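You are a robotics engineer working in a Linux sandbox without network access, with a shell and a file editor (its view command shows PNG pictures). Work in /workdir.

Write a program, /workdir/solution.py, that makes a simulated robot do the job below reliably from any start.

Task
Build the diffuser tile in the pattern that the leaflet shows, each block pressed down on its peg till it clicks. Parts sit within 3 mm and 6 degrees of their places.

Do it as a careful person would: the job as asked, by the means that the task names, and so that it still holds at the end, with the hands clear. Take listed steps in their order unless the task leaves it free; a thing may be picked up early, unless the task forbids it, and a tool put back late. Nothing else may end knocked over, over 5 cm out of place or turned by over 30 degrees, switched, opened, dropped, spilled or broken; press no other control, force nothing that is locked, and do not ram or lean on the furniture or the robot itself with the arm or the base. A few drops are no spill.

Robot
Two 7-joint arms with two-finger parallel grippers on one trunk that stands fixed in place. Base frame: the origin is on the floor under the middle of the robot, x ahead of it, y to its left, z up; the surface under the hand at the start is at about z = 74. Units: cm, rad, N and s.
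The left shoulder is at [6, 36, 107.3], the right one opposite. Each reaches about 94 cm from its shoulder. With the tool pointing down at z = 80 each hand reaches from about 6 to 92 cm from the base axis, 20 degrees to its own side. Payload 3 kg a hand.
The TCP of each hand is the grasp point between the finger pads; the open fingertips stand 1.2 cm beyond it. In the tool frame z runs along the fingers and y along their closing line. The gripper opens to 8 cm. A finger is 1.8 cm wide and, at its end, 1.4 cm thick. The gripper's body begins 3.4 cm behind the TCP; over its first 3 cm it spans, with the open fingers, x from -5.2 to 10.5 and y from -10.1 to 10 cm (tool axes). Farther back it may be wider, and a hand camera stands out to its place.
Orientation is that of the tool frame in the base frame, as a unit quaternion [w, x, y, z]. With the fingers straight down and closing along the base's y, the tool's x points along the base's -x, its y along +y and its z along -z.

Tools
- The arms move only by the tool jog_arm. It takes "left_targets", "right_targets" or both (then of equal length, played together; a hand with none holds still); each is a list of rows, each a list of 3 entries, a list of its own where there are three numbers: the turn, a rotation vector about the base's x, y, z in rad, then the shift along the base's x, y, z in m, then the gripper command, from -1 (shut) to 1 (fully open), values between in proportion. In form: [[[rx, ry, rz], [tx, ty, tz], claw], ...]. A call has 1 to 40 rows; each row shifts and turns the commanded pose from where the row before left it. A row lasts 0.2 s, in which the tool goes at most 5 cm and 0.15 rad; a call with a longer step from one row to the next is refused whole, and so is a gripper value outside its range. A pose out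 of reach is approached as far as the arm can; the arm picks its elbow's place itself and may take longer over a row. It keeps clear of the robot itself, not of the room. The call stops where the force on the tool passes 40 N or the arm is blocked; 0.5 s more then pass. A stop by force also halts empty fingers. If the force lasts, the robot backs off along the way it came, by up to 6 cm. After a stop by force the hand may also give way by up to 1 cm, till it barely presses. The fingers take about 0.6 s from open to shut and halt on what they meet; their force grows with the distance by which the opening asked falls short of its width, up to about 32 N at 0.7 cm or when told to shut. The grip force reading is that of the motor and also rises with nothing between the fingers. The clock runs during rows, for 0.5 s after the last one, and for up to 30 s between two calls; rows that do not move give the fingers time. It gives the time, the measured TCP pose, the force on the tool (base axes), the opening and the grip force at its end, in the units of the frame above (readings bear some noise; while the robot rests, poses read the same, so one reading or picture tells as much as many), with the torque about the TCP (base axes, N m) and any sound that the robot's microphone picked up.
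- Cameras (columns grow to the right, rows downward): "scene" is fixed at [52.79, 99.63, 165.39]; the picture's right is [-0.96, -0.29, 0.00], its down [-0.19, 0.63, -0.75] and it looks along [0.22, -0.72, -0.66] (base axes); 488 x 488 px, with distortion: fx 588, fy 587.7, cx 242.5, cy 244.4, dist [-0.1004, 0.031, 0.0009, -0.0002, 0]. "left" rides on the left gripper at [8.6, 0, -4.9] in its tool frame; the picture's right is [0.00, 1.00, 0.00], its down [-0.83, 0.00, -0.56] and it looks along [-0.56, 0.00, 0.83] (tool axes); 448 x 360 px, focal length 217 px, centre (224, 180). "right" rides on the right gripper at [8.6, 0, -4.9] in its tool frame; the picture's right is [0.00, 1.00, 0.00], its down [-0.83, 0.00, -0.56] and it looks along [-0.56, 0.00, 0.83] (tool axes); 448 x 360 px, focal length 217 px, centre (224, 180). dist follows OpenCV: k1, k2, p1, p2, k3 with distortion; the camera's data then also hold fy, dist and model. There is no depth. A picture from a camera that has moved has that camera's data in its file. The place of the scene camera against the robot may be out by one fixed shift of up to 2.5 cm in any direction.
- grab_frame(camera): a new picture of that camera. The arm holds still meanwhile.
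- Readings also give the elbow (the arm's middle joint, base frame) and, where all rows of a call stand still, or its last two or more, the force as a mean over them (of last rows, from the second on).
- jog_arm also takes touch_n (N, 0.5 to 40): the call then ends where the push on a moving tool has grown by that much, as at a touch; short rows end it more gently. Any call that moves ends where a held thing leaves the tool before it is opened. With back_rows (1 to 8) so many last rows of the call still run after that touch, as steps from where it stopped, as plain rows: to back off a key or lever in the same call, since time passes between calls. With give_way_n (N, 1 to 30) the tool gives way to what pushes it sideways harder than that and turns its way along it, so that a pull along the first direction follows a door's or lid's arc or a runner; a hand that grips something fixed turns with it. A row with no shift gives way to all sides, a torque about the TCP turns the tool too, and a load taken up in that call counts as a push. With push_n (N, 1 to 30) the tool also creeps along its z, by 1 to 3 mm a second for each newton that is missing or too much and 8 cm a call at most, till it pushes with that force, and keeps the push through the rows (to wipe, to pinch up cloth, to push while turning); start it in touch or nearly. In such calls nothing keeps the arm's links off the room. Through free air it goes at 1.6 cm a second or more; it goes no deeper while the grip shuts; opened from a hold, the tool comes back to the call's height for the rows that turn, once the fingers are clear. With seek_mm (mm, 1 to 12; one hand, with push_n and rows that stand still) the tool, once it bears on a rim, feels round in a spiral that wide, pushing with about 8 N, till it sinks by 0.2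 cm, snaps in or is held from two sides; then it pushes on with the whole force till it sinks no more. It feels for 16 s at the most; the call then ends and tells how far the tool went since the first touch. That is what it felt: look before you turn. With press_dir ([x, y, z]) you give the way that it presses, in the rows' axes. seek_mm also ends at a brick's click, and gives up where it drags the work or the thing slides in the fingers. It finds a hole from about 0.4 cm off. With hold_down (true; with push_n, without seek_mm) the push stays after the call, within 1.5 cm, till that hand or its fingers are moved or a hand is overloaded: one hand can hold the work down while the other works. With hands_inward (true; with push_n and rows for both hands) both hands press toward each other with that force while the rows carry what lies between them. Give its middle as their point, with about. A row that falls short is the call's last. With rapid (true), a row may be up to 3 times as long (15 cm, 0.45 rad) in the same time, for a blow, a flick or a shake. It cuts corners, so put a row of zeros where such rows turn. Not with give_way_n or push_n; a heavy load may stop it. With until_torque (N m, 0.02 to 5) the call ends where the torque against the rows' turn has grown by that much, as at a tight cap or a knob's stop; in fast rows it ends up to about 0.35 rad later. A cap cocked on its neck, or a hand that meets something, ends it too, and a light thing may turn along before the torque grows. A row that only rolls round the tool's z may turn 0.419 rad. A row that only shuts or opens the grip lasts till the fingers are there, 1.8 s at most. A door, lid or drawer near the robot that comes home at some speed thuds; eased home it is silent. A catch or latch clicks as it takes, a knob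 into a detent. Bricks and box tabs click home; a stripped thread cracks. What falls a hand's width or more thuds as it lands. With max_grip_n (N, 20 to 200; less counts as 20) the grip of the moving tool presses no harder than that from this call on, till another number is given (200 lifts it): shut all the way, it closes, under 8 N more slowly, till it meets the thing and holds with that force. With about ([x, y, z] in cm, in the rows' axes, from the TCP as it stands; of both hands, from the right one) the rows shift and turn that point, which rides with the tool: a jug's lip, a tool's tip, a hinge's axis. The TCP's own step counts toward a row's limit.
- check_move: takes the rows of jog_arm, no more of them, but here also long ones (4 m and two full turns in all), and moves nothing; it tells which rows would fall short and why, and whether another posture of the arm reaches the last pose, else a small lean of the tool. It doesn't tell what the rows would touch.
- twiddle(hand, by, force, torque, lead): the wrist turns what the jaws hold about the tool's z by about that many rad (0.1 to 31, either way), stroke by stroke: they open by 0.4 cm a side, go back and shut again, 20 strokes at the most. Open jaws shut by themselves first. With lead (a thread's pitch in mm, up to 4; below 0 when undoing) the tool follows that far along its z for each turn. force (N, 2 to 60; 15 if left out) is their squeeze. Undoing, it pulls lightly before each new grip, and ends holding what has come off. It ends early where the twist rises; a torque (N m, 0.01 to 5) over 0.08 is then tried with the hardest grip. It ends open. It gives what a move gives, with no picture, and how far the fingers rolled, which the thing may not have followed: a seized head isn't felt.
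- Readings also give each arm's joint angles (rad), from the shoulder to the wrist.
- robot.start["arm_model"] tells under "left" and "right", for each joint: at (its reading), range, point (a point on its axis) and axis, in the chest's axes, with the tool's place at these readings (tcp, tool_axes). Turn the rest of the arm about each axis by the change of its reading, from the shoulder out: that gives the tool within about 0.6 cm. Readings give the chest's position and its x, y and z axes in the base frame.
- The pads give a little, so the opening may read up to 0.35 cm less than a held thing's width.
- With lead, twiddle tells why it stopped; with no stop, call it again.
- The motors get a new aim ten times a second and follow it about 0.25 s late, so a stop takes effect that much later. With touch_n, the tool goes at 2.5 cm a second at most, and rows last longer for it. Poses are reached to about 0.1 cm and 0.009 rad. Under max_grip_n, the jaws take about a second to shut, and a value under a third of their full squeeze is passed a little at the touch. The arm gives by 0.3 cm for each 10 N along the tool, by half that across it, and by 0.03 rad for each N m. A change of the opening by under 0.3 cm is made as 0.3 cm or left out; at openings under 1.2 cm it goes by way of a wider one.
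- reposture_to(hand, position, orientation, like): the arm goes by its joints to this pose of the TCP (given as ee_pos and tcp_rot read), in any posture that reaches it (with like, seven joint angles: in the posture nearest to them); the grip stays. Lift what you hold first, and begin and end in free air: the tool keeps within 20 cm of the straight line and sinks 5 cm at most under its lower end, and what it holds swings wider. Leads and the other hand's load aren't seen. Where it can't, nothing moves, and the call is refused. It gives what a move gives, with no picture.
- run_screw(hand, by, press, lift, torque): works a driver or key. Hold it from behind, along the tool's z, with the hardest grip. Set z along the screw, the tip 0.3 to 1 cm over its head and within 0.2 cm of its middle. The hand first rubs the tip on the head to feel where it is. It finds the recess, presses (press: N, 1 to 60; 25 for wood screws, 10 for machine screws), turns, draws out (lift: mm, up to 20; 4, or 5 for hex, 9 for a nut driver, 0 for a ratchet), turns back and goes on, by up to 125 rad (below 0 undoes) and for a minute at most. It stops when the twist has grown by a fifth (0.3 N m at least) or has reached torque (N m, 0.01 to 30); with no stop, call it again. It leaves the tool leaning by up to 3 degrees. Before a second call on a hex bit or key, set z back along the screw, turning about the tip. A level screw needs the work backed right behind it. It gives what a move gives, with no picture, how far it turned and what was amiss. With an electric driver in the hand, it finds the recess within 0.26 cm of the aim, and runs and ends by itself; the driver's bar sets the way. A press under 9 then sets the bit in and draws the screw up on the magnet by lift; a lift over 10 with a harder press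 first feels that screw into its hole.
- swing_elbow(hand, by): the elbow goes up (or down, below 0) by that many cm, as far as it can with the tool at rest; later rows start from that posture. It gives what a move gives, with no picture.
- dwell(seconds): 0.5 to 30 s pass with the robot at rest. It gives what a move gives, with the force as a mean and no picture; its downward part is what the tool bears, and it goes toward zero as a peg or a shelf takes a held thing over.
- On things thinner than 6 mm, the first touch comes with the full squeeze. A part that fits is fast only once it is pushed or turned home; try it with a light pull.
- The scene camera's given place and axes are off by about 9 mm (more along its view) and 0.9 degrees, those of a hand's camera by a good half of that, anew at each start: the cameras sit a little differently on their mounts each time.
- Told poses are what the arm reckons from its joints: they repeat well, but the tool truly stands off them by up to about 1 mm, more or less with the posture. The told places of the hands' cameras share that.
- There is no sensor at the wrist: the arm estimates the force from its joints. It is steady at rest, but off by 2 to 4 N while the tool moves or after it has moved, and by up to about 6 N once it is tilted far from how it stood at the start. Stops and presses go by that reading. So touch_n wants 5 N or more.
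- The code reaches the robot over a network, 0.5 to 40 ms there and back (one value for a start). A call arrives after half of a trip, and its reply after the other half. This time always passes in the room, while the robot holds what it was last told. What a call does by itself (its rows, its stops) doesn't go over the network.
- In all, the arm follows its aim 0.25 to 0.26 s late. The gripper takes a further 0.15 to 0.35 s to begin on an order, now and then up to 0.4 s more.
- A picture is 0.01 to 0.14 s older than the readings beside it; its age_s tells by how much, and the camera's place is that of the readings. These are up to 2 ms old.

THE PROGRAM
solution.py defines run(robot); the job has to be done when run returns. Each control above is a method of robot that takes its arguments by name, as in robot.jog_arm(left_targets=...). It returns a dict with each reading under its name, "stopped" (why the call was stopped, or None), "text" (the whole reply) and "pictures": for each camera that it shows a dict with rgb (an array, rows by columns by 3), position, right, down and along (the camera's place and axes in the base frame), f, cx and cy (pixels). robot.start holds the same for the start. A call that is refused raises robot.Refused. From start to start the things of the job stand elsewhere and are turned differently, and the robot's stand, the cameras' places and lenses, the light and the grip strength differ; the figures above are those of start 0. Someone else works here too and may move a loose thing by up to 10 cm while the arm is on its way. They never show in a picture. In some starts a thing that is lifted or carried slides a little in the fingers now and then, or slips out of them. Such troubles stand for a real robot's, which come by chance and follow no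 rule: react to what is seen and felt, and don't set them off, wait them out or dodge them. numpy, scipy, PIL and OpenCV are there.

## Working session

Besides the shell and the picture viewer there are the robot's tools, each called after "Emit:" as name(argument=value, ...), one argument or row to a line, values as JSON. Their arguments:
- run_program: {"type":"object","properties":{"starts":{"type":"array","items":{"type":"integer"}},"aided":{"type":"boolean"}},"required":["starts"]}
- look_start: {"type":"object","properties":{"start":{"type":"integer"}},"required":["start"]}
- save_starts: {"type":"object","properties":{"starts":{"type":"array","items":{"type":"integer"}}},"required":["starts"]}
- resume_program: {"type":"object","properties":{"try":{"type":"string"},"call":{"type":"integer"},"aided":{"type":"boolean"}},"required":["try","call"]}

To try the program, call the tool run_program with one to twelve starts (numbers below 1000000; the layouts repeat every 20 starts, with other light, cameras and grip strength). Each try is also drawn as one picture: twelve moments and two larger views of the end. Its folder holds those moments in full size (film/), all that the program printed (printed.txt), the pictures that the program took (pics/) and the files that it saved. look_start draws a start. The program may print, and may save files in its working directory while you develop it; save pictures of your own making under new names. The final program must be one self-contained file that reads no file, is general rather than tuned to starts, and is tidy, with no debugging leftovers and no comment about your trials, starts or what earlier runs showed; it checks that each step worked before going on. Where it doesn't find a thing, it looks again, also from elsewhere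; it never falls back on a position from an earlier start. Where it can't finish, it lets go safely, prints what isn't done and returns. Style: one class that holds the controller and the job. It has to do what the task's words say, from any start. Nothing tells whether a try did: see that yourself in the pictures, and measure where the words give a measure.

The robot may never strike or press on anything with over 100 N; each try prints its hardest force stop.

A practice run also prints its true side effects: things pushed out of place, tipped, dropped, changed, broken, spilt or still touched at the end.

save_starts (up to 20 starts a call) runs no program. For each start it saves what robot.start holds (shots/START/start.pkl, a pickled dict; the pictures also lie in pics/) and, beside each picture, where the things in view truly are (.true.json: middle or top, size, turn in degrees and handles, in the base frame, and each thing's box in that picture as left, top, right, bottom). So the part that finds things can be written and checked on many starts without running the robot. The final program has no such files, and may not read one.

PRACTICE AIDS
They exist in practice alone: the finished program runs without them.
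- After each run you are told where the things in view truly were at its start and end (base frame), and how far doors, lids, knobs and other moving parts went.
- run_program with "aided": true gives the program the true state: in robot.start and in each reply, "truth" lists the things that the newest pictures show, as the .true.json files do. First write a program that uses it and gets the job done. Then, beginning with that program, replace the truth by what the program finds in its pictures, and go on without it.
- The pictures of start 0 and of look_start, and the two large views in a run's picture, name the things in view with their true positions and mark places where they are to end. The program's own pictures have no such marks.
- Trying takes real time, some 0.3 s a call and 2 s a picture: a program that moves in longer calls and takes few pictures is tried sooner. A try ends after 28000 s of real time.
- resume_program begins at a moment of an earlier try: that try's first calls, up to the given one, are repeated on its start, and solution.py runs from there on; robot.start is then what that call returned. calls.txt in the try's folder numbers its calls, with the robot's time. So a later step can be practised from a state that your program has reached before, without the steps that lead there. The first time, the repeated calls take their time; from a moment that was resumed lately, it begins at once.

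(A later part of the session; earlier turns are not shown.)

```bash
cd /workdir && cat src/30_vision.py src/40_plate.py src/45_leaflet.py
```

```text
    # ------------------------------------------------------------------ pictures

    def look(self, hand):
        return self.view_of(hand, self.robot.grab_frame(camera=hand)["pictures"][hand])

    def lens_in_tool(self, hand):
        """The told place of the hand's camera and the way that it looks, in the tool's frame."""
        picture, (position, rotation) = self.robot.start["pictures"][hand], self.pose(hand)
        return (picture["position"] - position) @ rotation, picture["along"] @ rotation

    def viewpoint(self, hand, target, rotation, least):
        """The nearest pose in free air, at least that far off, from which the camera looks at the target."""
        place, along = self.lens[hand]
        poses = [self.within_reach(hand, (target - rotation @ (place + distance * along), rotation), 1.5)
                 for distance in np.arange(least, 60)]
        return poses[np.argmax(self.clearances(hand, poses, OPEN, self.obstacles()) > 2)]

    def look_from(self, hand, pose):
        """A picture from the pose, or from as near to it as the arm reaches; None if that is not in free air."""
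        pose = self.within_reach(hand, pose, 1.5)
        if self.clearances(hand, [pose], OPEN, self.obstacles())[0] < 1.5 or self.heading(hand, pose)[1] < 0.05:
            return None
        self.go(hand, pose)
        self.set_fingers(hand, OPEN)
        return self.look(hand)

    def circle(self, hand, target, attitudes, distance):
        """Pictures of the target from all round."""
        side, arm, views = SIDE[hand], target - self.shoulder(hand), []
        for yaw, lean, roll in attitudes:
            rotation = self.attitude(np.arctan2(arm[1], arm[0]) + side * yaw * DEG, lean * DEG, side * roll * DEG)
            views.append(self.look_from(hand, self.viewpoint(hand, target, rotation, distance)))
        return [view for view in views if view]

    def view_of(self, hand, picture):
        rgb = np.ascontiguousarray(picture["rgb"], np.float32)
        return Record(hand=hand, rgb=rgb, smooth=cv2.GaussianBlur(rgb, (0, 0), 0.7), maps={},
                      eye=np.array(picture["position"], float),
                      axes=np.column_stack([picture[name] for name in ("right", "down", "along")]),
                      focal=picture["f"], middle=np.array([picture["cx"], picture["cy"]]) - 0.5,
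                      tool=self.pose(hand), opening=self.reading[hand + "_width"])

    def camera(self, view, mount=None):
        """The camera's true pose: the told one, corrected by how it sits on its mount."""
        mount = self.mount[view.hand] if mount is None else mount
        return view.eye + view.axes @ mount[:3], view.axes @ self.turn(mount[3:])

    def project(self, view, points, camera=None):
        eye, axes = camera or self.camera(view)
        local = (points - eye) @ axes
        return local[..., :2] / np.maximum(local[..., 2:], 0.1) * view.focal + view.middle

    def rays(self, view, pixels):
        flat = (np.asarray(pixels, float) - view.middle) / view.focal
        return np.column_stack([flat, np.ones(len(flat))]) @ self.camera(view)[1].T

    def on_level(self, view, pixels, height):
        eye, rays = self.camera(view)[0], self.rays(view, pixels)
        return eye + rays * ((height - eye[2]) / rays[:, 2:])

    @staticmethod
    def inside(view, pixels, border=3):
        return ((pixels >= border) & (pixels < np.array(view.rgb.shape[1::-1]) - 1 - border)).all(-1)

    def fingers(self, view):
        return [self.box(part.centre, part.half + 0.2, part.rotation)
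                for part in self.hand_boxes(view.tool, view.opening)[-6:]]

    def edge_maps(self, view, blur):
        """For each of 12 directions, how clearly an edge runs that way at each pixel, from 0 to 1."""
        if blur not in view.maps:
            image = np.log(view.smooth + 14)
            grad_u, grad_v = (cv2.Sobel(image, cv2.CV_32F, *order, scale=1 / 8) for order in ((1, 0), (0, 1)))
            v, u = np.mgrid[-4:5, -4:5]
            maps = []
            for angle in np.arange(12) * np.pi / 12:
                c, s = np.float32(np.cos(angle)), np.float32(np.sin(angle))
                kernel = np.exp(-(c * u + s * v) ** 2 / 8 - (c * v - s * u) ** 2 / 0.5)
                across, along = (np.linalg.norm(cv2.filter2D(grad, -1, kernel / kernel.sum()), axis=2)
                                 for grad in (c * grad_v - s * grad_u, c * grad_u + s * grad_v))
                strength = np.maximum(across - 1.5 * along - 0.01, 0)
                strength = strength / (strength + 0.04) * (across / (cv2.dilate(across, np.ones((3, 3))) + 1e-6)) ** 2
                spread = cv2.dilate(strength, cv2.getStructuringElement(cv2.MORPH_ELLIPSE, (2 * blur + 1,) * 2))
                maps.append(cv2.GaussianBlur(spread, (0, 0), 0.5 + blur / 2))
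            view.maps[blur] = (np.array(maps) * 255).astype(np.uint8)
        return view.maps[blur]

    def depth_map(self, view, boxes):
        """How far along the camera's axis the fingers or the boxes lie, at every third pixel."""
        v, u = np.mgrid[1:view.rgb.shape[0]:3, 1:view.rgb.shape[1]:3]
        rays = self.rays(view, np.column_stack([u.ravel(), v.ravel()]))
        return self.first_hit(self.camera(view)[0], rays, self.fingers(view) + boxes).reshape(u.shape)

    def edge_scores(self, scene, outline, centres, rotations, blur):
        """For many poses of an outline: the mean clearness of its edges in view, and the share in view."""
        total, count = np.zeros((2, len(centres)))
        for view, depth in zip(scene.views, scene.depths):
            eye, axes = self.camera(view)
            maps = self.edge_maps(view, blur)
            shifts, turns = ((centres - eye) @ axes).astype(np.float32), (axes.T @ rotations).astype(np.float32)
            middles = self.project(view, centres)
            in_view = np.flatnonzero(self.inside(view, middles, -60))
            for some in np.array_split(in_view, len(in_view) // 2000 + 1):
                point, way, normal_a, normal_b = np.tensordot(turns[some], outline.astype(np.float32), (2, 2)).transpose(3, 1, 0, 2)
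                point = point + shifts[some].T[:, :, None]
                flat = point[:2] / np.maximum(point[2], 0.1)
                u, v = (flat[k] * view.focal + (view.middle[k] + 0.5) for k in (0, 1))
                seen = (np.minimum((normal_a * point).sum(0), (normal_b * point).sum(0)) < 0) & (u > 2) & (v > 2)
                seen &= (u < maps.shape[2] - 3) & (v < maps.shape[1] - 3)
                u, v = (u * seen).astype(int), (v * seen).astype(int)
                seen &= point[2] < depth[v // 3, u // 3] + 0.5
                slope = way[:2] - flat * way[2]
                direction = np.rint(np.arctan2(slope[1], slope[0]) * (12 / np.pi)).astype(int) % 12
                total[some] += (maps[direction, v, u] * seen).sum(1) / 255
                count[some] += seen.sum(1)
        return total / (count + 0.15 * len(outline)), count / len(outline)

    def match_edges(self, view, camera, pose, outline, hiding, reach):
        """The outline's points in view, their normals in the picture and the edge found near each."""
        point, way, normal_a, normal_b = (outline @ pose[1].T).swapaxes(0, 1)
        point = point + pose[0]
        sight = point - camera[0]
        facing = np.array([(normal * sight).sum(1) for normal in (normal_a, normal_b)]) / np.linalg.norm(sight, axis=1)
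        pixel = self.project(view, point, camera)
        sliver = (abs(facing).min(0) < 0.06) & (facing.max(0) < 0)
        seen = (facing.min(0) < -0.06) & ~sliver & self.inside(view, pixel, 5)
        seen[seen] = self.first_hit(camera[0], sight[seen], self.fingers(view) + hiding, 0.08) > 0.97
        if not seen.any():
            return None
        pixel = pixel[seen]
        along = self.project(view, point[seen] + 0.01 * way[seen], camera) - pixel
        along /= np.linalg.norm(along, axis=1, keepdims=True) + 1e-12
        normal = along[:, ::-1] * [-1, 1]
        offsets = np.arange(-reach - 1, reach + 1.1, 0.5)
        line = pixel[:, None] + offsets[:, None] * normal[:, None]
        profile = sum(cv2.remap(view.smooth, (line + k * along[:, None]).astype(np.float32), None, cv2.INTER_CUBIC,
                                borderMode=cv2.BORDER_REPLICATE) for k in (-1.2, 0, 1.2)) / 3
        slope = np.linalg.norm(profile[:, 2:] - profile[:, :-2], axis=2)
        before, here, after = slope[:, :-2], slope[:, 1:-1], slope[:, 2:]
        contrast = here / (np.linalg.norm(profile[:, 2:-2], axis=2) + 25)
        merit = np.sqrt(contrast) * ((here >= before) & (here > after)) * np.exp(-0.7 * (offsets[2:-2] / reach) ** 2)
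        best = np.arange(len(pixel)), merit.argmax(1)
        shift = offsets[2:-2][best[1]] + 0.25 * ((before - after) / np.minimum(before - 2 * here + after, -1e-6))[best]
        weight = np.clip((contrast[best] - 0.015) / 0.05, 0, 1) * (merit[best] > 0)
        return Record(points=outline[seen, 0], normal=normal, pixel=pixel + np.where(weight > 0, shift, 0)[:, None] * normal,
                      weight=weight)

    def fit_edges(self, views, outline, place, spread, hiding, reaches, start=None):
        """Fits the numbers from which place(numbers, view) makes the camera's pose and the outline's.

        The numbers are expected within spread of zero.  Gives them, the share of the outline's points
        in view that lie on an edge, and how many points are in view.
        """
        numbers = np.zeros(len(spread)) if start is None else start
        for reach in reaches:
            matches = [(view, self.match_edges(view, *place(numbers, view), outline, hiding, reach)) for view in views]
            matches = [(view, match) for view, match in matches if match]
            if not matches:
                return numbers, 0.0, 0
            weight = np.concatenate([match.weight for _, match in matches])

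            def misses(trial):
                parts = []
                for view, match in matches:
                    camera, (centre, rotation) = place(trial, view)
                    pixels = self.project(view, match.points @ rotation.T + centre, camera)
                    parts.append(((pixels - match.pixel) * match.normal).sum(1))
                return np.concatenate(parts)

            for _ in range(3):
                miss = misses(numbers)
                slopes = np.column_stack([misses(numbers + 1e-3 * step) - miss for step in np.diag(spread)]) * 1e3
                trust = weight / (1 + (miss / (0.25 * reach + 0.1)) ** 2)
                numbers = numbers - spread * np.linalg.solve(slopes.T * trust @ slopes + np.eye(len(spread)),
                                                             slopes.T * trust @ miss + numbers / spread)
        return numbers, float(np.mean((weight > 0.3) & (abs(misses(numbers)) < 0.8))), len(weight)

    # ------------------------------------------------------------------ the plate

    @staticmethod
    def quadrilateral(contour):
        """The four corners of a contour that is nearly a quadrilateral, clockwise in the picture, or None."""
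        hull = cv2.convexHull(contour)
        for tolerance in (0.02, 0.04, 0.06):
            corners = cv2.approxPolyDP(hull, tolerance * cv2.arcLength(hull, True), True)
            if len(corners) == 4 and abs(cv2.contourArea(corners) / max(cv2.contourArea(contour), 1) - 1) < 0.2:
                return corners[:, 0].astype(float)
        return None

    def marks(self, view):
        """The corners of every dark square with a bright dot in it."""
        found = []
        for level in (50, 75, 35, 100):
            contours, tree = cv2.findContours((view.smooth[..., 0] < level).astype(np.uint8), cv2.RETR_CCOMP,
                                              cv2.CHAIN_APPROX_NONE)
            for dot, (_, _, _, parent) in zip(contours, tree[0] if contours else ()):
                if parent >= 0 and 12 < cv2.contourArea(dot) < 2000 and 2 < cv2.contourArea(contours[parent]) / cv2.contourArea(dot) < 8:
                    corners = self.quadrilateral(contours[parent])
                    if corners is not None and all(np.linalg.norm(corners.mean(0) - other.mean(0)) > 4 for other in found):
                        found.append(corners)
        return found

    def spot_plate(self, view):
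        """Looks for the plate around each mark in the picture."""
        best, plate = 0.42, None
        scene = self.scene([view], [])
        eye = self.camera(view)[0]
        for corners in self.marks(view):
            square = self.on_level(view, corners, TABLE_Z + PLATE_THICK)
            sides = (square - np.roll(square, 1, axis=0)) @ [1, 1j, 0]
            if (self.rays(view, corners)[:, 2] > 0).any() or abs(abs(sides) / (2 * MARK_HALF) - 1).max() > 0.45:
                continue
            yaw = np.angle((sides ** 4).sum()) / 4
            trials = [(eye + (square.mean(0) - eye) * (1 - rise / (eye[2] - square[0, 2])), self.turn((yaw + turn) * UP))
                      for rise in np.arange(-2, 6, 0.4) for turn in np.arange(-8, 9) * DEG]
            spots, rotations = map(np.array, zip(*trials))
            for mark in CELLS:
                centres = spots - rotations @ self.cell_offset(mark)
                outline = self.outline(self.plate_edges(mark, [cell for cell in CELLS if cell != mark]), 1.0)
                scores, shares = self.edge_scores(scene, outline, centres, rotations, 1)
                k = np.argmax(scores * (shares > 0.4))
                if scores[k] > best and shares[k] > 0.4:
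                    best, plate = scores[k], Record(centre=centres[k], rotation=rotations[k], mark=mark)
        return plate

    def calibrate(self, hand, views, height_known=False):
        """Fits the camera's seat on the hand and the plate's pose to views of the plate from many sides."""
        plate = self.plate
        spread = np.array([0.6, 0.6, 0.6, 0.01, 0.01, 0.01, 2.0, 2.0, 1e-4 if height_known else 2.0, 0.1])

        def place(numbers, view):
            return self.camera(view, numbers[:6]), (plate.centre + numbers[6:9], self.turn(numbers[9] * UP) @ plate.rotation)

        square = self.cell_offset(plate.mark) + MARK_HALF * np.array([[1, 1, 0], [1, -1, 0], [-1, -1, 0], [-1, 1, 0]])
        sightings = []
        for view in views:
            expected = self.project(view, square @ plate.rotation.T + plate.centre)
            middles = [corners.mean(0) for corners in self.marks(view)
                       if 0.55 < cv2.contourArea(np.float32(corners)) / cv2.contourArea(np.float32(expected)) < 1.6]
            middle = min(middles, key=lambda middle: np.linalg.norm(middle - expected.mean(0)), default=np.inf)
            if np.linalg.norm(middle - expected.mean(0)) < 45:
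                sightings.append((view, middle))
        if len(sightings) < 4:
            return False

        def misses(numbers):
            parts = [numbers / spread]
            for view, middle in sightings:
                camera, (centre, rotation) = place(numbers, view)
                parts.append(self.project(view, square @ rotation.T + centre, camera).mean(0) - middle)
            return np.concatenate(parts)

        numbers = least_squares(misses, np.zeros(10), x_scale=spread, loss="soft_l1").x
        rim = self.outline(self.plate_edges(plate.mark, []), 0.5)
        numbers = self.fit_edges(views, rim, place, spread, [], (6, 4, 2), numbers)[0]
        whole = self.outline(self.plate_edges(plate.mark, [cell for cell in CELLS if cell != plate.mark]), 0.4)
        numbers, support, _ = self.fit_edges(views, whole, place, spread, [], (2, 1.5, 1.5), numbers)
        if support < 0.4:
            return False
        self.mount[hand] = numbers[:6]
        plate.centre, plate.rotation = place(numbers, views[0])[1]
        return True

    def find_plate(self):
        """Looks for the plate from where the hands are, then from further places over the table."""
        views = [self.view_of(hand, self.robot.start["pictures"][hand]) for hand in HANDS]
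        self.plate = self.spot_plate(views[0]) or self.spot_plate(views[1])
        for hand in HANDS:
            self.park(hand)
        for ahead, aside, hand in itertools.product((64, 48, 74), (8, 26, 44), HANDS):
            if self.plate is None:
                view = self.look_from(hand, (np.array([ahead, SIDE[hand] * aside, 104.0]), self.attitude(0)))
                self.plate = view and self.spot_plate(view)
        if self.plate is None:
            raise self.Trouble("the plate was not found")

    def measure_plate(self, hand):
        """Calibrates the hand's camera on the plate; looks a second time from further off if that fails."""
        for distance in (18, 24):
            views = self.circle(hand, self.plate.centre, ROUND_PLATE, distance)
            if self.calibrate(hand, views):
                self.circles[hand] = views
                return
        self.plate = None
        raise self.Trouble(f"the plate could not be measured with the {hand} camera")

    def refine_plate(self, view):
        """Fits the plate, with the blocks on it, to this picture; tells how much of its outline lies on edges."""
        plate, held = self.plate, self.held[view.hand]
        edges = list(self.plate_edges(plate.mark, [cell for cell in self.pattern if cell not in self.seated]))
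        for cell in self.seated:
            half = self.seat(cell).half
            edges += self.box_edges(half, self.cell_offset(cell) + UP * half[2])

        def place(numbers, _):
            return self.camera(view), (plate.centre + numbers[:3], self.turn(numbers[3] * UP) @ plate.rotation)

        hiding = self.solids()[:-1] + ([self.carried(held, view.tool)] if held else [])
        numbers, support, count = self.fit_edges([view], self.outline(edges, 0.3), place, np.array([0.1, 0.1, 0.003, 0.005]),
                                                 hiding, (5, 3, 2, 1.5))
        if support > 0.4 and count > 60:
            plate.centre, plate.rotation = place(numbers, view)[1]
        return support

    # ------------------------------------------------------------------ the leaflet

    def read_plan(self, view):
        """Reads the leaflet's view from above: the kind in each cell, and the corners of the drawing."""
        for level in (90, 70, 110, 55, 130):
            dark = (view.smooth[..., 2] < level).astype(np.uint8)
            for contour in cv2.findContours(cv2.morphologyEx(dark, cv2.MORPH_OPEN, np.ones((3, 3))), cv2.RETR_LIST,
                                            cv2.CHAIN_APPROX_NONE)[0]:
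                corners = self.quadrilateral(contour) if 1200 < cv2.contourArea(contour) < 30000 else None
                if corners is not None and self.inside(view, corners).all():
                    kinds = self.read_cells(view, corners)
                    if kinds is not None:
                        return Record(kinds=kinds, corners=corners, view=view)
        return None

    @staticmethod
    def read_cells(view, corners):
        """The 4 x 4 kinds in a drawing of the tile, with "mark" in the marked cell; None if it is no such drawing."""
        square = PLATE_HALF * np.float32([[-1, -1], [-1, 1], [1, 1], [1, -1]])
        homography = cv2.getPerspectiveTransform(square, np.float32(corners))

        def colours(points):
            pixels = cv2.perspectiveTransform(np.float32(points)[None], homography)
            return np.log(cv2.remap(view.smooth, pixels, None, cv2.INTER_LINEAR, borderMode=cv2.BORDER_REPLICATE)[0] + 8)

        paper = np.median(colours(np.vstack([square, (square + np.roll(square, 1, 0)) / 2]) * 1.1), axis=0)
        ring = np.array([point for point in itertools.product((-1, 0, 1), repeat=2) if any(point)])
        kinds = np.empty((4, 4), object)
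        for cell in CELLS:
            middle = (np.array(cell) - 1.5) * PITCH
            rim, dot = colours(middle + 1.2 * ring) - paper, colours(middle + 0.3 * ring) - paper
            red, green, blue = np.median(np.vstack([rim, dot]), axis=0)
            misfit = {kind: np.linalg.norm((np.array([red - green, green - blue, red]) - ink) * [1, 1, 0.6]) for kind, ink in INKS.items()}
            if np.median(dot) - np.median(rim) > 0.5 and np.median(dot) > -0.6:
                kinds[cell] = "mark"
            elif min(misfit.values()) < 0.3 and np.median(abs(rim - np.median(dot, axis=0))) < 0.15:
                kinds[cell] = min(misfit, key=misfit.get)
            else:
                return None
        return kinds if (kinds == "mark").sum() == 1 and len(set(kinds.flat)) > 3 else None

    def read_leaflet(self):
        """Looks round from above the plate till two pictures show the same plan."""
        hand, plans = min(HANDS, key=lambda hand: np.linalg.norm(self.plate.centre - self.shoulder(hand))), []
        for yaw in (0, -35, 35, -70, 70):
            for ahead, aside in ((4, 0), (4, 9), (4, -9), (-3, 18), (-3, -18)):
                place = self.plate.centre + self.turn(yaw * DEG * UP) @ [ahead, aside, 25]
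                view = self.look_from(hand, (place, self.attitude((yaw - aside / 2) * DEG, 27 * DEG)))
                plan = view and self.read_plan(view)
                if plan and self.align_plan(plan):
                    for other in plans:
                        if (other.kinds == plan.kinds).all():
                            self.pattern = {cell: plan.kinds[cell] for cell in CELLS if cell != self.plate.mark}
                            self.fixtures.append(self.leaflet_box([plan, other]))
                            return
                    plans.append(plan)
        raise self.Trouble("the leaflet could not be read")

    def align_plan(self, plan):
        """Turns the plan till its mark lies as the plate's does."""
        for _ in range(4):
            if plan.kinds[self.plate.mark] == "mark":
                return True
            plan.kinds, plan.corners = np.rot90(plan.kinds), np.roll(plan.corners, -1, axis=0)
        return False

    def leaflet_box(self, plans):
        """The room that the leaflet takes up, from where its drawing is seen; that is in its lower right corner."""
        corners = []
        for k in range(4):
            rays = [self.rays(plan.view, plan.corners[k:k + 1])[0] for plan in plans]
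            across = [np.eye(3) - np.outer(ray, ray) / (ray @ ray) for ray in rays]
            corners.append(np.linalg.solve(sum(across), sum(a @ self.camera(plan.view)[0] for a, plan in zip(across, plans))))
        normal = np.cross(corners[3] - corners[1], corners[2] - corners[0])
        size = np.sqrt(np.linalg.norm(normal) / 2)
        normal /= np.linalg.norm(normal)
        right = np.cross(UP, normal) / np.linalg.norm(np.cross(UP, normal))
        axes = np.column_stack([right, np.cross(normal, right), normal])
        return self.box(np.mean(corners, axis=0) + axes @ [-1.5 * size, 0.8 * size, 0], [2.4 * size, 1.7 * size, 1.0], axes)
```

```bash
cd /workdir && cat src/50_blocks.py
```

```text
    # ------------------------------------------------------------------ finding blocks

    def block(self, kind, centre, rotation, **more):
        """A block; its z axis runs from the end with the hole to its top."""
        return self.box(centre, np.array([WIDTH, WIDTH, LENGTH[kind]]) / 2, rotation, kind=kind, **{"moves": 0, "doubtful": False, **more})

    def block_outline(self, kind, spacing):
        return self.outline(self.box_edges(self.block(kind, UP, None).half), spacing)

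    def likeness(self, view, kind):
        """For each pixel, how much its colour is that of this kind of wood, up to 255."""
        if kind not in view.maps:
            red, green, blue = np.log(view.smooth + 8).transpose(2, 0, 1)
            colour = np.stack([red - green, green - blue, red], -1)
            fit = {name: (1 + (((colour - mean) / spread) ** 2).sum(-1) / 8) ** -5 for name, (mean, spread) in COLOURS.items()}
            for name in LENGTH:
                view.maps[name] = (255 * fit[name] / (sum(fit.values()) + 0.003)).astype(np.uint8)
        return view.maps[kind]

    def scene(self, views, solids):
        """Pictures, with the solids that are known to hide things in them."""
        return Record(views=views, solids=solids, depths=[self.depth_map(view, solids) for view in views])

    def colour_scores(self, scene, kind, points):
        """For each set of points: how much those in view have the colour of this kind."""
        total, count = np.zeros((2, len(points)))
        for view, depth in zip(scene.views, scene.depths):
            eye, axes = self.camera(view)
            pixels = self.project(view, points, (eye, axes)) + 0.5
            seen = self.inside(view, pixels)
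            u, v = np.moveaxis((pixels * seen[..., None]).astype(int), -1, 0)
            seen &= (points - eye) @ axes[:, 2] < depth[v // 3, u // 3] + 0.5
            total += (self.likeness(view, kind)[v, u] * seen).sum(1) / 255
            count += seen.sum(1)
        return total / (count + 0.1 * points.shape[1])

    def block_scores(self, scene, kind, centres, rotations, blur):
        """How well a block of this kind at each of many poses explains the pictures, from 0 to 1."""
        inner = np.array(list(itertools.product((-1, 1), (-1, 1), (-1, -0.33, 0.33, 1)))) * (self.block(kind, UP, None).half - 0.4)
        colour = self.colour_scores(scene, kind, centres[:, None] + inner @ rotations.swapaxes(1, 2))
        scores = np.zeros(len(centres))
        likely = colour > 0.6 * colour.max()
        scores[likely] = self.edge_scores(scene, self.block_outline(kind, 1.1), centres[likely], rotations[likely], blur)[0]
        return scores * colour

    def refine_block(self, scene, block, spread):
        """The block, fitted to the edges near it, with its score and the share of its outline that lies on edges."""
        def place(numbers, view):
            return self.camera(view), (block.centre + numbers[:3], self.turn(numbers[3:]) @ block.rotation)

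        numbers, support, count = self.fit_edges(scene.views, self.block_outline(block.kind, 0.35), place, np.array(spread),
                                                 scene.solids, (5, 3, 2, 1.5))
        centre, rotation = place(numbers, scene.views[0])[1]
        return self.block(block.kind, centre, rotation, moves=block.moves, doubtful=block.doubtful, support=support * min(count / 40, 1),
                          score=self.block_scores(scene, block.kind, centre[None], rotation[None], 1)[0])

    def search_standing(self, scene, kind):
        """Blocks of this kind that stand on the board."""
        spots = self.plate.centre[:2] + np.mgrid[-28:22:0.5, -46:46:0.5].reshape(2, -1).T
        centres = np.column_stack([spots, np.full(len(spots), self.floor + LENGTH[kind] / 2)])
        centres = centres[self.colour_scores(scene, kind, centres[:, None] + np.outer([0, LENGTH[kind] / 2 - 0.5], UP)) > 0.4]
        if not len(centres):
            return []
        turns = np.array([self.turn(yaw * DEG * UP) for yaw in range(0, 90, 10)])
        centres, rotations = np.repeat(centres, len(turns), 0), np.tile(turns, (len(centres), 1, 1))
        scores = self.block_scores(scene, kind, centres, rotations, 2)
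        found = []
        while scores.max() > 0.15 and len(found) < 8:
            best = scores.argmax()
            found.append(self.refine_block(scene, self.block(kind, centres[best], rotations[best]), STANDING))
            scores[np.linalg.norm(centres - centres[best], axis=1) < 3] = 0
        return found

    def search_fallen(self, scene, kind, places):
        """Blocks of this kind that lie any way round, with their middle near one of the places."""
        likeness = self.colour_scores(scene, kind, places[:, None] + np.vstack([np.eye(3), -np.eye(3)]))
        places, likeness = places[likeness > 0.35], likeness[likeness > 0.35]
        free = self.gaps([self.box(place, np.zeros(3)) for place in places], scene.solids).min(1) > 1 if len(places) else []
        if not np.any(free):
            return []
        random, count, chances = self.random, 30000, (likeness * free) ** 4
        centres = random.choice(places, count, p=chances / chances.sum()) + random.uniform(-0.5, 0.5, (count, 3))
        tilts = random.normal(0, 0.4, (count, 2)) * random.integers(2, size=(count, 1))
        angles = np.column_stack([random.uniform(0, 2 * np.pi, count), tilts + np.outer(random.random(count) < 0.7, [np.pi / 2, 0])])
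        rotations = Rotation.from_euler("ZXY", angles).as_matrix()
        scores = self.block_scores(scene, kind, centres, rotations, 4)
        for keep, step, blur in ((400, 0.5, 4), (250, 0.4, 3), (150, 0.3, 3), (100, 0.25, 2), (60, 0.2, 2), (40, 0.12, 1)):
            best, tries = self.distinct(centres, rotations, scores, keep), 12000 // keep
            steps = random.normal(0, step, (len(best), tries, 6)) * (random.random((len(best), tries, 6)) < 0.6)
            steps[:, 0] = 0
            centres = (centres[best, None] + steps[..., :3]).reshape(-1, 3)
            rotations = self.turn(steps[..., 3:].reshape(-1, 3) / 3) @ np.repeat(rotations[best], tries, 0)
            scores = self.block_scores(scene, kind, centres, rotations, blur)
            best = scores.reshape(-1, tries).argmax(1) + tries * np.arange(len(best))
            centres, rotations, scores = centres[best], rotations[best], scores[best]
        return [self.refine_block(scene, self.block(kind, centres[k], rotations[k], doubtful=True), FALLEN)
                for k in self.distinct(centres, rotations, scores, 6)]

    @staticmethod
    def distinct(centres, rotations, scores, count):
        """The best of many poses, leaving out those that are nearly the same as a better one."""
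        order, chosen = np.argsort(-scores)[:3000], []
        while len(order) and len(chosen) < count:
            chosen.append(order[0])
            cosines = abs(rotations[order[0]].T @ rotations[order])
            same = (cosines[:, 2, 2] > 0.98) & (cosines[:, 0].max(1) > 0.98)
            order = order[~same | (np.linalg.norm(centres[order] - centres[order[0]], axis=1) > 0.6)]
        return np.array(chosen)

    def missing(self):
        """The kinds of which fewer blocks are known than the tile still takes."""
        return [kind for kind in LENGTH if len(self.open_cells(kind)) > sum(block.kind == kind for block in self.loose)]

    def admit(self, found, least):
        """Adds the best of the found blocks to the known ones, as far as they are missing and have room."""
        for block in sorted(found, key=lambda block: -block.score):
            if block.score > least and block.kind in self.missing() and self.gaps([block], self.solids()).min() > -0.5:
                self.loose.append(block)

    def hole_sign(self, scene, block):
        """Above zero if the pictures show a hole in the block's lower end, below zero if they show none."""
        ring = np.array([(x, y, 0) for x, y in itertools.product((-1, 0, 1), repeat=2) if x or y])
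        signs = []
        for view in scene.views:
            eye = self.camera(view)[0]
            points = block.centre + (np.vstack([0.4 * ring, 1.45 * ring]) - UP * block.half[2]) @ block.rotation.T
            pixels, sight = self.project(view, points), points - eye
            facing = sight[0] @ block.rotation[:, 2] / np.linalg.norm(sight[0])
            if facing > 0.35 and self.inside(view, pixels).all() and self.first_hit(eye, sight, self.fingers(view) + scene.solids).min() > 1:
                light = np.log(cv2.remap(view.smooth, np.float32(pixels)[None], None, cv2.INTER_LINEAR)[0, :, 0] + 6)
                signs.append(np.clip((np.median(light[8:]) - np.median(light[:8]) - 0.12) / 0.12, -1, 1))
        return np.sum(signs) / (len(signs) + 0.5)

    def inspect(self, block):
        """Looks at a block from all round and close by, to learn how it lies and where its hole is."""
        hand = min(HANDS, key=lambda hand: np.linalg.norm(block.centre - self.shoulder(hand)))
        scene = self.scene(self.circle(hand, block.centre, ROUND_BLOCK, 15), self.solids(block))
        self.forget(block)
        seen = self.examine(scene, block) if scene.views else None
        if seen is None:
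            raise self.Trouble(f"a {block.kind} block is not where it seemed to be")
        self.loose.append(seen)

    def examine(self, scene, block):
        """The block that the pictures show near the given one, with its hole at the right end; None if there is none."""
        found = self.search_fallen(scene, block.kind, block.centre + np.mgrid[-3:4, -3:4, -3:4].reshape(3, -1).T)
        best = max(found + [self.refine_block(scene, block, FALLEN)], key=lambda block: block.score)
        if best.score < 0.2 or best.support < 0.4:
            return None
        choices = []
        for axis in np.eye(3) if abs(LENGTH[block.kind] - WIDTH) < 1 else [UP]:
            fitted = self.refine_block(scene, self.block(block.kind, best.centre, best.rotation @ self.turn(np.cross(axis, UP) * np.pi / 2)), FALLEN)
            if abs(fitted.rotation[2]).max() > np.cos(3 * DEG):
                level = np.argmax(abs(fitted.rotation[2]))
                fitted.rotation = self.turn(np.cross(fitted.rotation[:, level], UP) * np.sign(fitted.rotation[2, level])) @ fitted.rotation
            for flip in (0, np.pi):
                seen = self.block(block.kind, fitted.centre, fitted.rotation @ self.turn([flip, 0, 0]), moves=block.moves)
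                choices.append((fitted.support + 0.3 * self.hole_sign(scene, seen) + 0.01 * seen.rotation[2, 2], seen))
        return max(choices, key=lambda choice: choice[0])[1]

    def survey_views(self, hand):
        """Pictures of the board on this hand's side of the plate."""
        spots = ((-7, 14, -10), (-9, 28, -10), (3, 28, 0), (1, 16, 0))
        shift = np.append(self.random.uniform(-2, 2, 2), 0) * min(len(self.failures), 2)
        views = [self.look_from(hand, (self.plate.centre + shift + [ahead, SIDE[hand] * aside, 24], self.attitude(0, lean * DEG)))
                 for ahead, aside, lean in spots]
        return [view for view in views if view]

    def survey(self):
        """Finds all the blocks that are not yet seated."""
        views = [view for hand in HANDS for view in self.survey_views(hand)]
        known = [self.refine_block(self.scene(views, self.solids(block)), block, STANDING) for block in self.loose]
        self.loose = []
        self.admit([block for block in known if block.support > 0.5], 0.3)
        for _ in range(0 if known else 2):
            scene = self.scene(views, self.solids())
            self.admit([block for kind in self.missing() for block in self.search_standing(scene, kind)], 0.3)
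        if self.missing():
            hand = HANDS[len(self.failures) % 2]
            views += self.circle(hand, self.plate.centre, ROUND_PLATE, 26)
        places = self.plate.centre + np.mgrid[-26:21, -48:49, -1:14].reshape(3, -1).T
        while kinds := self.missing():
            scene, count = self.scene(views, self.solids()), len(self.loose)
            found = [block for kind in kinds for block in self.search_fallen(scene, kind, places)]
            self.admit(found, max([0.2] + [0.8 * block.score for block in found]))
            if len(self.loose) == count:
                raise self.Trouble(f"a {kinds[0]} block was not found")
        self.board = self.board or self.find_board(self.scene(views, self.solids()))
        self.surveyed = True

    def find_board(self, scene):
        """The board, from its four edges; where one is not seen, it reaches as far as the things on it."""
        centre, rotation = self.plate.centre - UP * PLATE_THICK, self.plate.rotation
        line = self.outline([((0, -14, 0), (0, 14, 0), UP, UP)], 0.5)
        extents = []
        for quarter in range(4):
            turned = self.turn(quarter * np.pi / 2 * UP) @ rotation
            distances = max((solid.centre - centre) @ turned[:, 0] + solid.half[0] for solid in scene.solids) + np.arange(0.6, 15, 0.1)
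            scores = self.edge_scores(scene, line, centre + np.outer(distances, turned[:, 0]), np.tile(turned, (len(distances), 1, 1)), 1)[0]
            extents.append(distances[np.argmax(scores > max(0.25, 0.6 * scores.max()))])
        high, low = np.append(extents[:2], 0), -np.append(extents[2:], 0)
        return self.box(centre + rotation @ (high + low) / 2, (high - low) / 2, rotation)

    def check_block(self, view, block):
        """Sets the block's place as this picture shows it, if it is still about where it was."""
        scene = self.scene([view], self.solids(block))
        trials = [(block.centre + [dx, dy, 0], self.turn(yaw * DEG * UP) @ block.rotation)
                  for dx, dy in itertools.product(np.arange(-0.8, 0.9, 0.2), repeat=2) for yaw in range(-8, 9, 4)]
        centres, rotations = map(np.array, zip(*trials))
        best = self.block_scores(scene, block.kind, centres, rotations, 2).argmax()
        fitted = self.refine_block(scene, self.block(block.kind, centres[best], rotations[best]), (0.3, 0.3, 1e-4, 1e-4, 1e-4, 0.1))
        if fitted.support < 0.45 or fitted.score < 0.08:
            raise self.Trouble(f"a {block.kind} block is no longer where it was")
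        block.centre, block.rotation = fitted.centre, fitted.rotation

    def check_held(self, view):
        """Sets the held block's pose in the tool's frame as the picture shows it; it may have slid between the pads."""
        held, (position, rotation) = self.held[view.hand], view.tool
        outline = self.block_outline(held.kind, 0.2)

        def fit(centre, turned, freedom):
            def place(numbers, _):
                return self.camera(view), (position + rotation @ (centre + numbers[:3]), rotation @ self.turn(numbers[3:]) @ turned)

            numbers, support, _ = self.fit_edges([view], outline, place, np.array([0.3, 0.05, 0.3, 1e-4, freedom, 1e-4]), [], (6, 4, 2.5, 2))
            return self.block(held.kind, centre + numbers[:3], self.turn(numbers[3:]) @ turned, moves=held.moves, support=support)

        dx, pitch, dz = np.mgrid[-1.2:1.25:0.1, -30:31:2, -1:1.9:0.1].reshape(3, -1)
        turns = self.turn(np.outer(pitch * DEG, [0, 1, 0]))
        centres, rotations = turns @ held.centre + np.column_stack([dx, 0 * dx, dz]), turns @ held.rotation
        scores = self.edge_scores(self.scene([view], []), self.block_outline(held.kind, 0.8), position + centres @ rotation.T,
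                                  rotation @ rotations, 1)[0]
        starts = [(held.centre, held.rotation)] + [(centres[k], rotations[k]) for k in np.argsort(-scores)[:40:8]]
        turned = max((fit(*start, 0.1) for start in starts), key=lambda block: block.support)
        straight = fit(turned.centre, held.rotation, 1e-4)
        pitch = Rotation.from_matrix(turned.rotation @ held.rotation.T).magnitude()
        self.held[view.hand] = straight if straight.support > turned.support - (0.15 if pitch < 2.5 * DEG else 0.03) else turned
        return self.held[view.hand].support > 0.45
```

```bash
cd /workdir && cat src/60_plan.py
```

```text
    # ------------------------------------------------------------------ planning

    def hold(self, kind, angle, point, cost):
        """A block in the tool's frame: the tool stands at that angle to its axis, with the TCP at that point in it."""
        rotation = self.attitude(0, angle * DEG).T
        return self.block(kind, -rotation @ point, rotation, cost=cost, angle=angle)

    def top_holds(self, kind):
        """The ways of holding a block by its top, as it must be held to go on a peg."""
        return [self.hold(kind, angle, UP * (LENGTH[kind] / 2 - depth), (angle / 20) ** 2 + 0.8 - depth)
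                for angle in range(-25, 26, 5) for depth in (0.8, 0.55, 0.3)]

    def all_holds(self, kind):
        ends = LENGTH[kind] / 2 - 0.9
        return self.top_holds(kind) + [
            self.hold(kind, side * angle, np.array([-side * out, 0, along]), 2 + out + abs(along) / 4)
            for side, angle, out in itertools.product((-1, 1), range(35, 181, 5), (0.5, 1.2))
            for along in np.linspace(-ends, ends, 3 if ends < 3 else 5)]

    @staticmethod
    def tumbles(held):
        """How many quarter turns from upright a block is at best, when it is put down out of this hold."""
        return int(abs(held.angle) > 55) + int(abs(held.angle) > 145)

    def pose_for(self, held, target, quarter):
        """The tool's pose at which a block so held lies as the target does, turned about its axis by quarters."""
        rotation = target.rotation @ self.turn(quarter * np.pi / 2 * UP) @ held.rotation.T
        return target.centre - rotation @ held.centre, rotation

    def pose_cost(self, hand, pose, rise, margin):
        """How awkward a pose is for the arm, with the way that far up from it; infinite if it cannot be reached."""
        axis, arm = pose[1][:, 2], (pose[0] - self.shoulder(hand))[:2]
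        outward = axis[:2] @ arm > 0.5 * np.linalg.norm(axis[:2]) * np.linalg.norm(arm)
        steepest = (MOST_LEAN_OUTWARD if outward else MOST_LEAN) + 0.1 * margin
        if -axis[2] < np.cos(steepest) or abs(pose[1][2, 1]) > np.sin(MOST_LEAN):
            return np.inf
        slack, room = min(self.slack(hand, pose), self.slack(hand, self.backed(pose, rise))), self.heading(hand, pose)[1]
        apart = np.linalg.norm((pose[0] - HAND_LENGTH * axis - self.parking(self.other(hand))[0])[:2])
        if slack < LEAST_SLACK - 0.5 * margin or room < (5 - 2 * margin) * DEG or apart < 26 - margin:
            return np.inf
        failures = sum(other == hand and np.linalg.norm((place - pose[0])[:2]) < 4 and np.trace(rotation.T @ pose[1]) > 2.85
                       for other, (place, rotation) in self.failures)
        return 1.5 / min(slack, 4) + 0.2 / min(room, 1.5) + failures ** 2

    def pose_costs(self, hand, poses, opening, obstacles, rise, margin=0):
        """The same for many poses, which must also be clear.  A margin of 1 lets a planned pose be slightly off."""
        costs = np.array([self.pose_cost(hand, pose, rise, margin) for pose in poses])
        within = np.flatnonzero(costs < np.inf)
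        gaps = np.min([self.clearances(hand, [self.backed(poses[k], back) for k in within], opening, obstacles) for back in (0, 2.5)], 0)
        costs[within] += np.where(gaps > LEAST_GAP - 0.3 * margin, 0.5 / np.clip(gaps, 0.1, 1.5), np.inf)
        return costs

    def grips(self, block, holds, opening, obstacles):
        """For each hand and number of a hold that can be had on the block: the cost and quarter of its best side."""
        poses = [self.pose_for(held, block, quarter) for held in holds for quarter in range(4)]
        rise = max(LENGTH[block.kind], 5) if self.upright(block) else 5
        table = {}
        for hand in HANDS:
            costs = self.pose_costs(hand, poses, opening, obstacles, rise).reshape(-1, 4)
            table.update({(hand, k): (row.min(), row.argmin()) for k, row in enumerate(costs) if row.min() < np.inf})
        return table

    def plan_direct(self, kind, *without):
        """The easiest move of a block to a cell that can be made now, such that the other blocks also get a cell."""
        blocks, cells, holds = [block for block in self.loose if block.kind == kind], self.open_cells(kind), self.top_holds(kind)
        leaving = [self.grips(self.seat(cell), holds, RELEASING, self.obstacles(*without)) for cell in cells]

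        def moves(*gone):
            table, costs = {}, np.full((len(blocks), len(cells)), 100.0)
            for row, block in enumerate(blocks):
                for (hand, k), (cost, quarter) in self.grips(block, holds, PICKING, self.obstacles(block, *gone, *without)).items():
                    for column, leave in enumerate(leaving):
                        total = cost + holds[k].cost + leave.get((hand, k), [np.inf])[0]
                        if total < costs[row, column]:
                            costs[row, column] = total
                            table[row, column] = Record(block=block, hand=hand, held=holds[k], quarter=quarter, cell=cells[column])
            return table, costs

        (now, costs), (_, later) = moves(), moves(*blocks)

        def total_cost(pair):
            rest = np.delete(np.delete(later, pair[0], 0), pair[1], 1)
            return 1.2 * costs[pair] + rest[linear_sum_assignment(rest)].sum()

        return now[min(now, key=total_cost)] if now else None

    def free_spots(self, *gone):
        """The roomiest places on the board, each with how good it is."""
        grid = np.stack(np.meshgrid(np.linspace(-1, 1, 9), np.linspace(-1, 1, 17), 0), -1).reshape(-1, 3)
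        spots = self.board.centre + grid * (self.board.half - 0.8 * WIDTH) @ self.board.rotation.T
        spots = spots[abs((spots - self.plate.centre) @ self.plate.rotation)[:, :2].max(1) > PLATE_HALF + 1.3 * WIDTH]
        room = np.min([np.linalg.norm((spots - solid.centre)[:, :2], axis=1) for solid in self.solids(*gone)], 0).clip(0, 14)
        costs = np.linalg.norm(spots - self.reading["chest position"], axis=1) / 6 - room / 2
        return [(costs[k], spots[k]) for k in np.argsort(costs) if room[k] > 6][:24]

    def placement(self, hand, held, *gone, margin=0):
        """Where to put a held block down: upright if it can be, else so that it can be taken and turned further."""
        obstacles, choices = self.obstacles(*gone), []
        for cost, spot in self.free_spots(*gone):
            arm = spot - self.shoulder(hand)
            outward = np.arctan2(arm[1], arm[0])
            rests = [(0, self.plate.rotation)] + [(tumbles, self.turn((outward + yaw) * UP) @ self.turn([0, -tumbles * np.pi / 2, 0]))
                                                  for tumbles, yaw in ((1, 0), (1, -0.4), (1, 0.4), (2, 0))]
            for tumbles, rotation in rests:
                target = self.block(held.kind, spot, rotation, doubtful=tumbles > 0 or held.rotation[2, 2] > -0.85, moves=held.moves + 1)
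                target.centre[2] += self.floor - self.bottom(target)
                overhang = abs((spot - self.board.centre) @ self.board.rotation) + abs(self.board.rotation.T @ rotation) @ target.half - self.board.half
                if overhang[:2].max() < 0 and self.gaps([target], self.solids(*gone)).min() > 2:
                    choices += [Record(cost=cost + 20 * tumbles, tumbles=tumbles, target=target, quarter=quarter) for quarter in range(4)]
        poses = [self.pose_for(held, choice.target, choice.quarter) for choice in choices]
        costs = self.pose_costs(hand, poses, RELEASING, obstacles, 6, margin) + [choice.cost for choice in choices]
        for k in np.argsort(costs)[:min(np.isfinite(costs).sum(), 12)]:
            choice = choices[k]
            onward = [hold for hold in self.all_holds(held.kind) if self.tumbles(hold) < choice.tumbles]
            if not choice.tumbles or self.grips(choice.target, onward, PICKING, obstacles + [choice.target]):
                return choice
        return None

    def plan_lift(self, block, *without):
        """A move that takes the block to a free place, where it is as near to upright as it can be."""
        holds = self.all_holds(block.kind)
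        table = self.grips(block, holds, PICKING, self.obstacles(*without))
        for tumbles in range(3):
            ways = sorted((way for way in table if self.tumbles(holds[way[1]]) == tumbles), key=lambda way: table[way][0] + holds[way[1]].cost)
            for hand, k in ways[:8]:
                choice = self.placement(hand, holds[k], block, *without)
                if choice and choice.tumbles <= tumbles:
                    return Record(block=block, hand=hand, held=holds[k], quarter=table[hand, k][1], cell=None)
        return None

    def astray(self, block):
        """Whether a block has fallen over, or lies on the plate or on something else."""
        return not self.upright(block) or self.bottom(block) > self.floor + 0.5

    def plan(self, kind):
        """The next move: of a block that is astray, else of one of this kind; failing that, of one that is in the way."""
        astray = [block for block in self.loose if self.astray(block)]

        def attempt(*without):
            if astray:
                return next(filter(None, (self.plan_lift(block, *without) for block in astray)), None)
            return self.plan_direct(kind, *without)

        move = attempt()
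        if move:
            return move
        wanted = astray or [block for block in self.loose if block.kind == kind] + [self.seat(cell) for cell in self.open_cells(kind)]
        costs = []
        for block in self.loose:
            distance = min(np.linalg.norm((other.centre - block.centre)[:2]) for other in wanted)
            if distance < 14:
                costs.append((30 * block.moves - 20 * bool(attempt(block)) + distance, block))
        for _, block in sorted(costs, key=lambda pair: pair[0]):
            move = self.plan_lift(block)
            if move:
                return move
        raise self.Trouble(f"a {wanted[0].kind} block cannot be reached")
```

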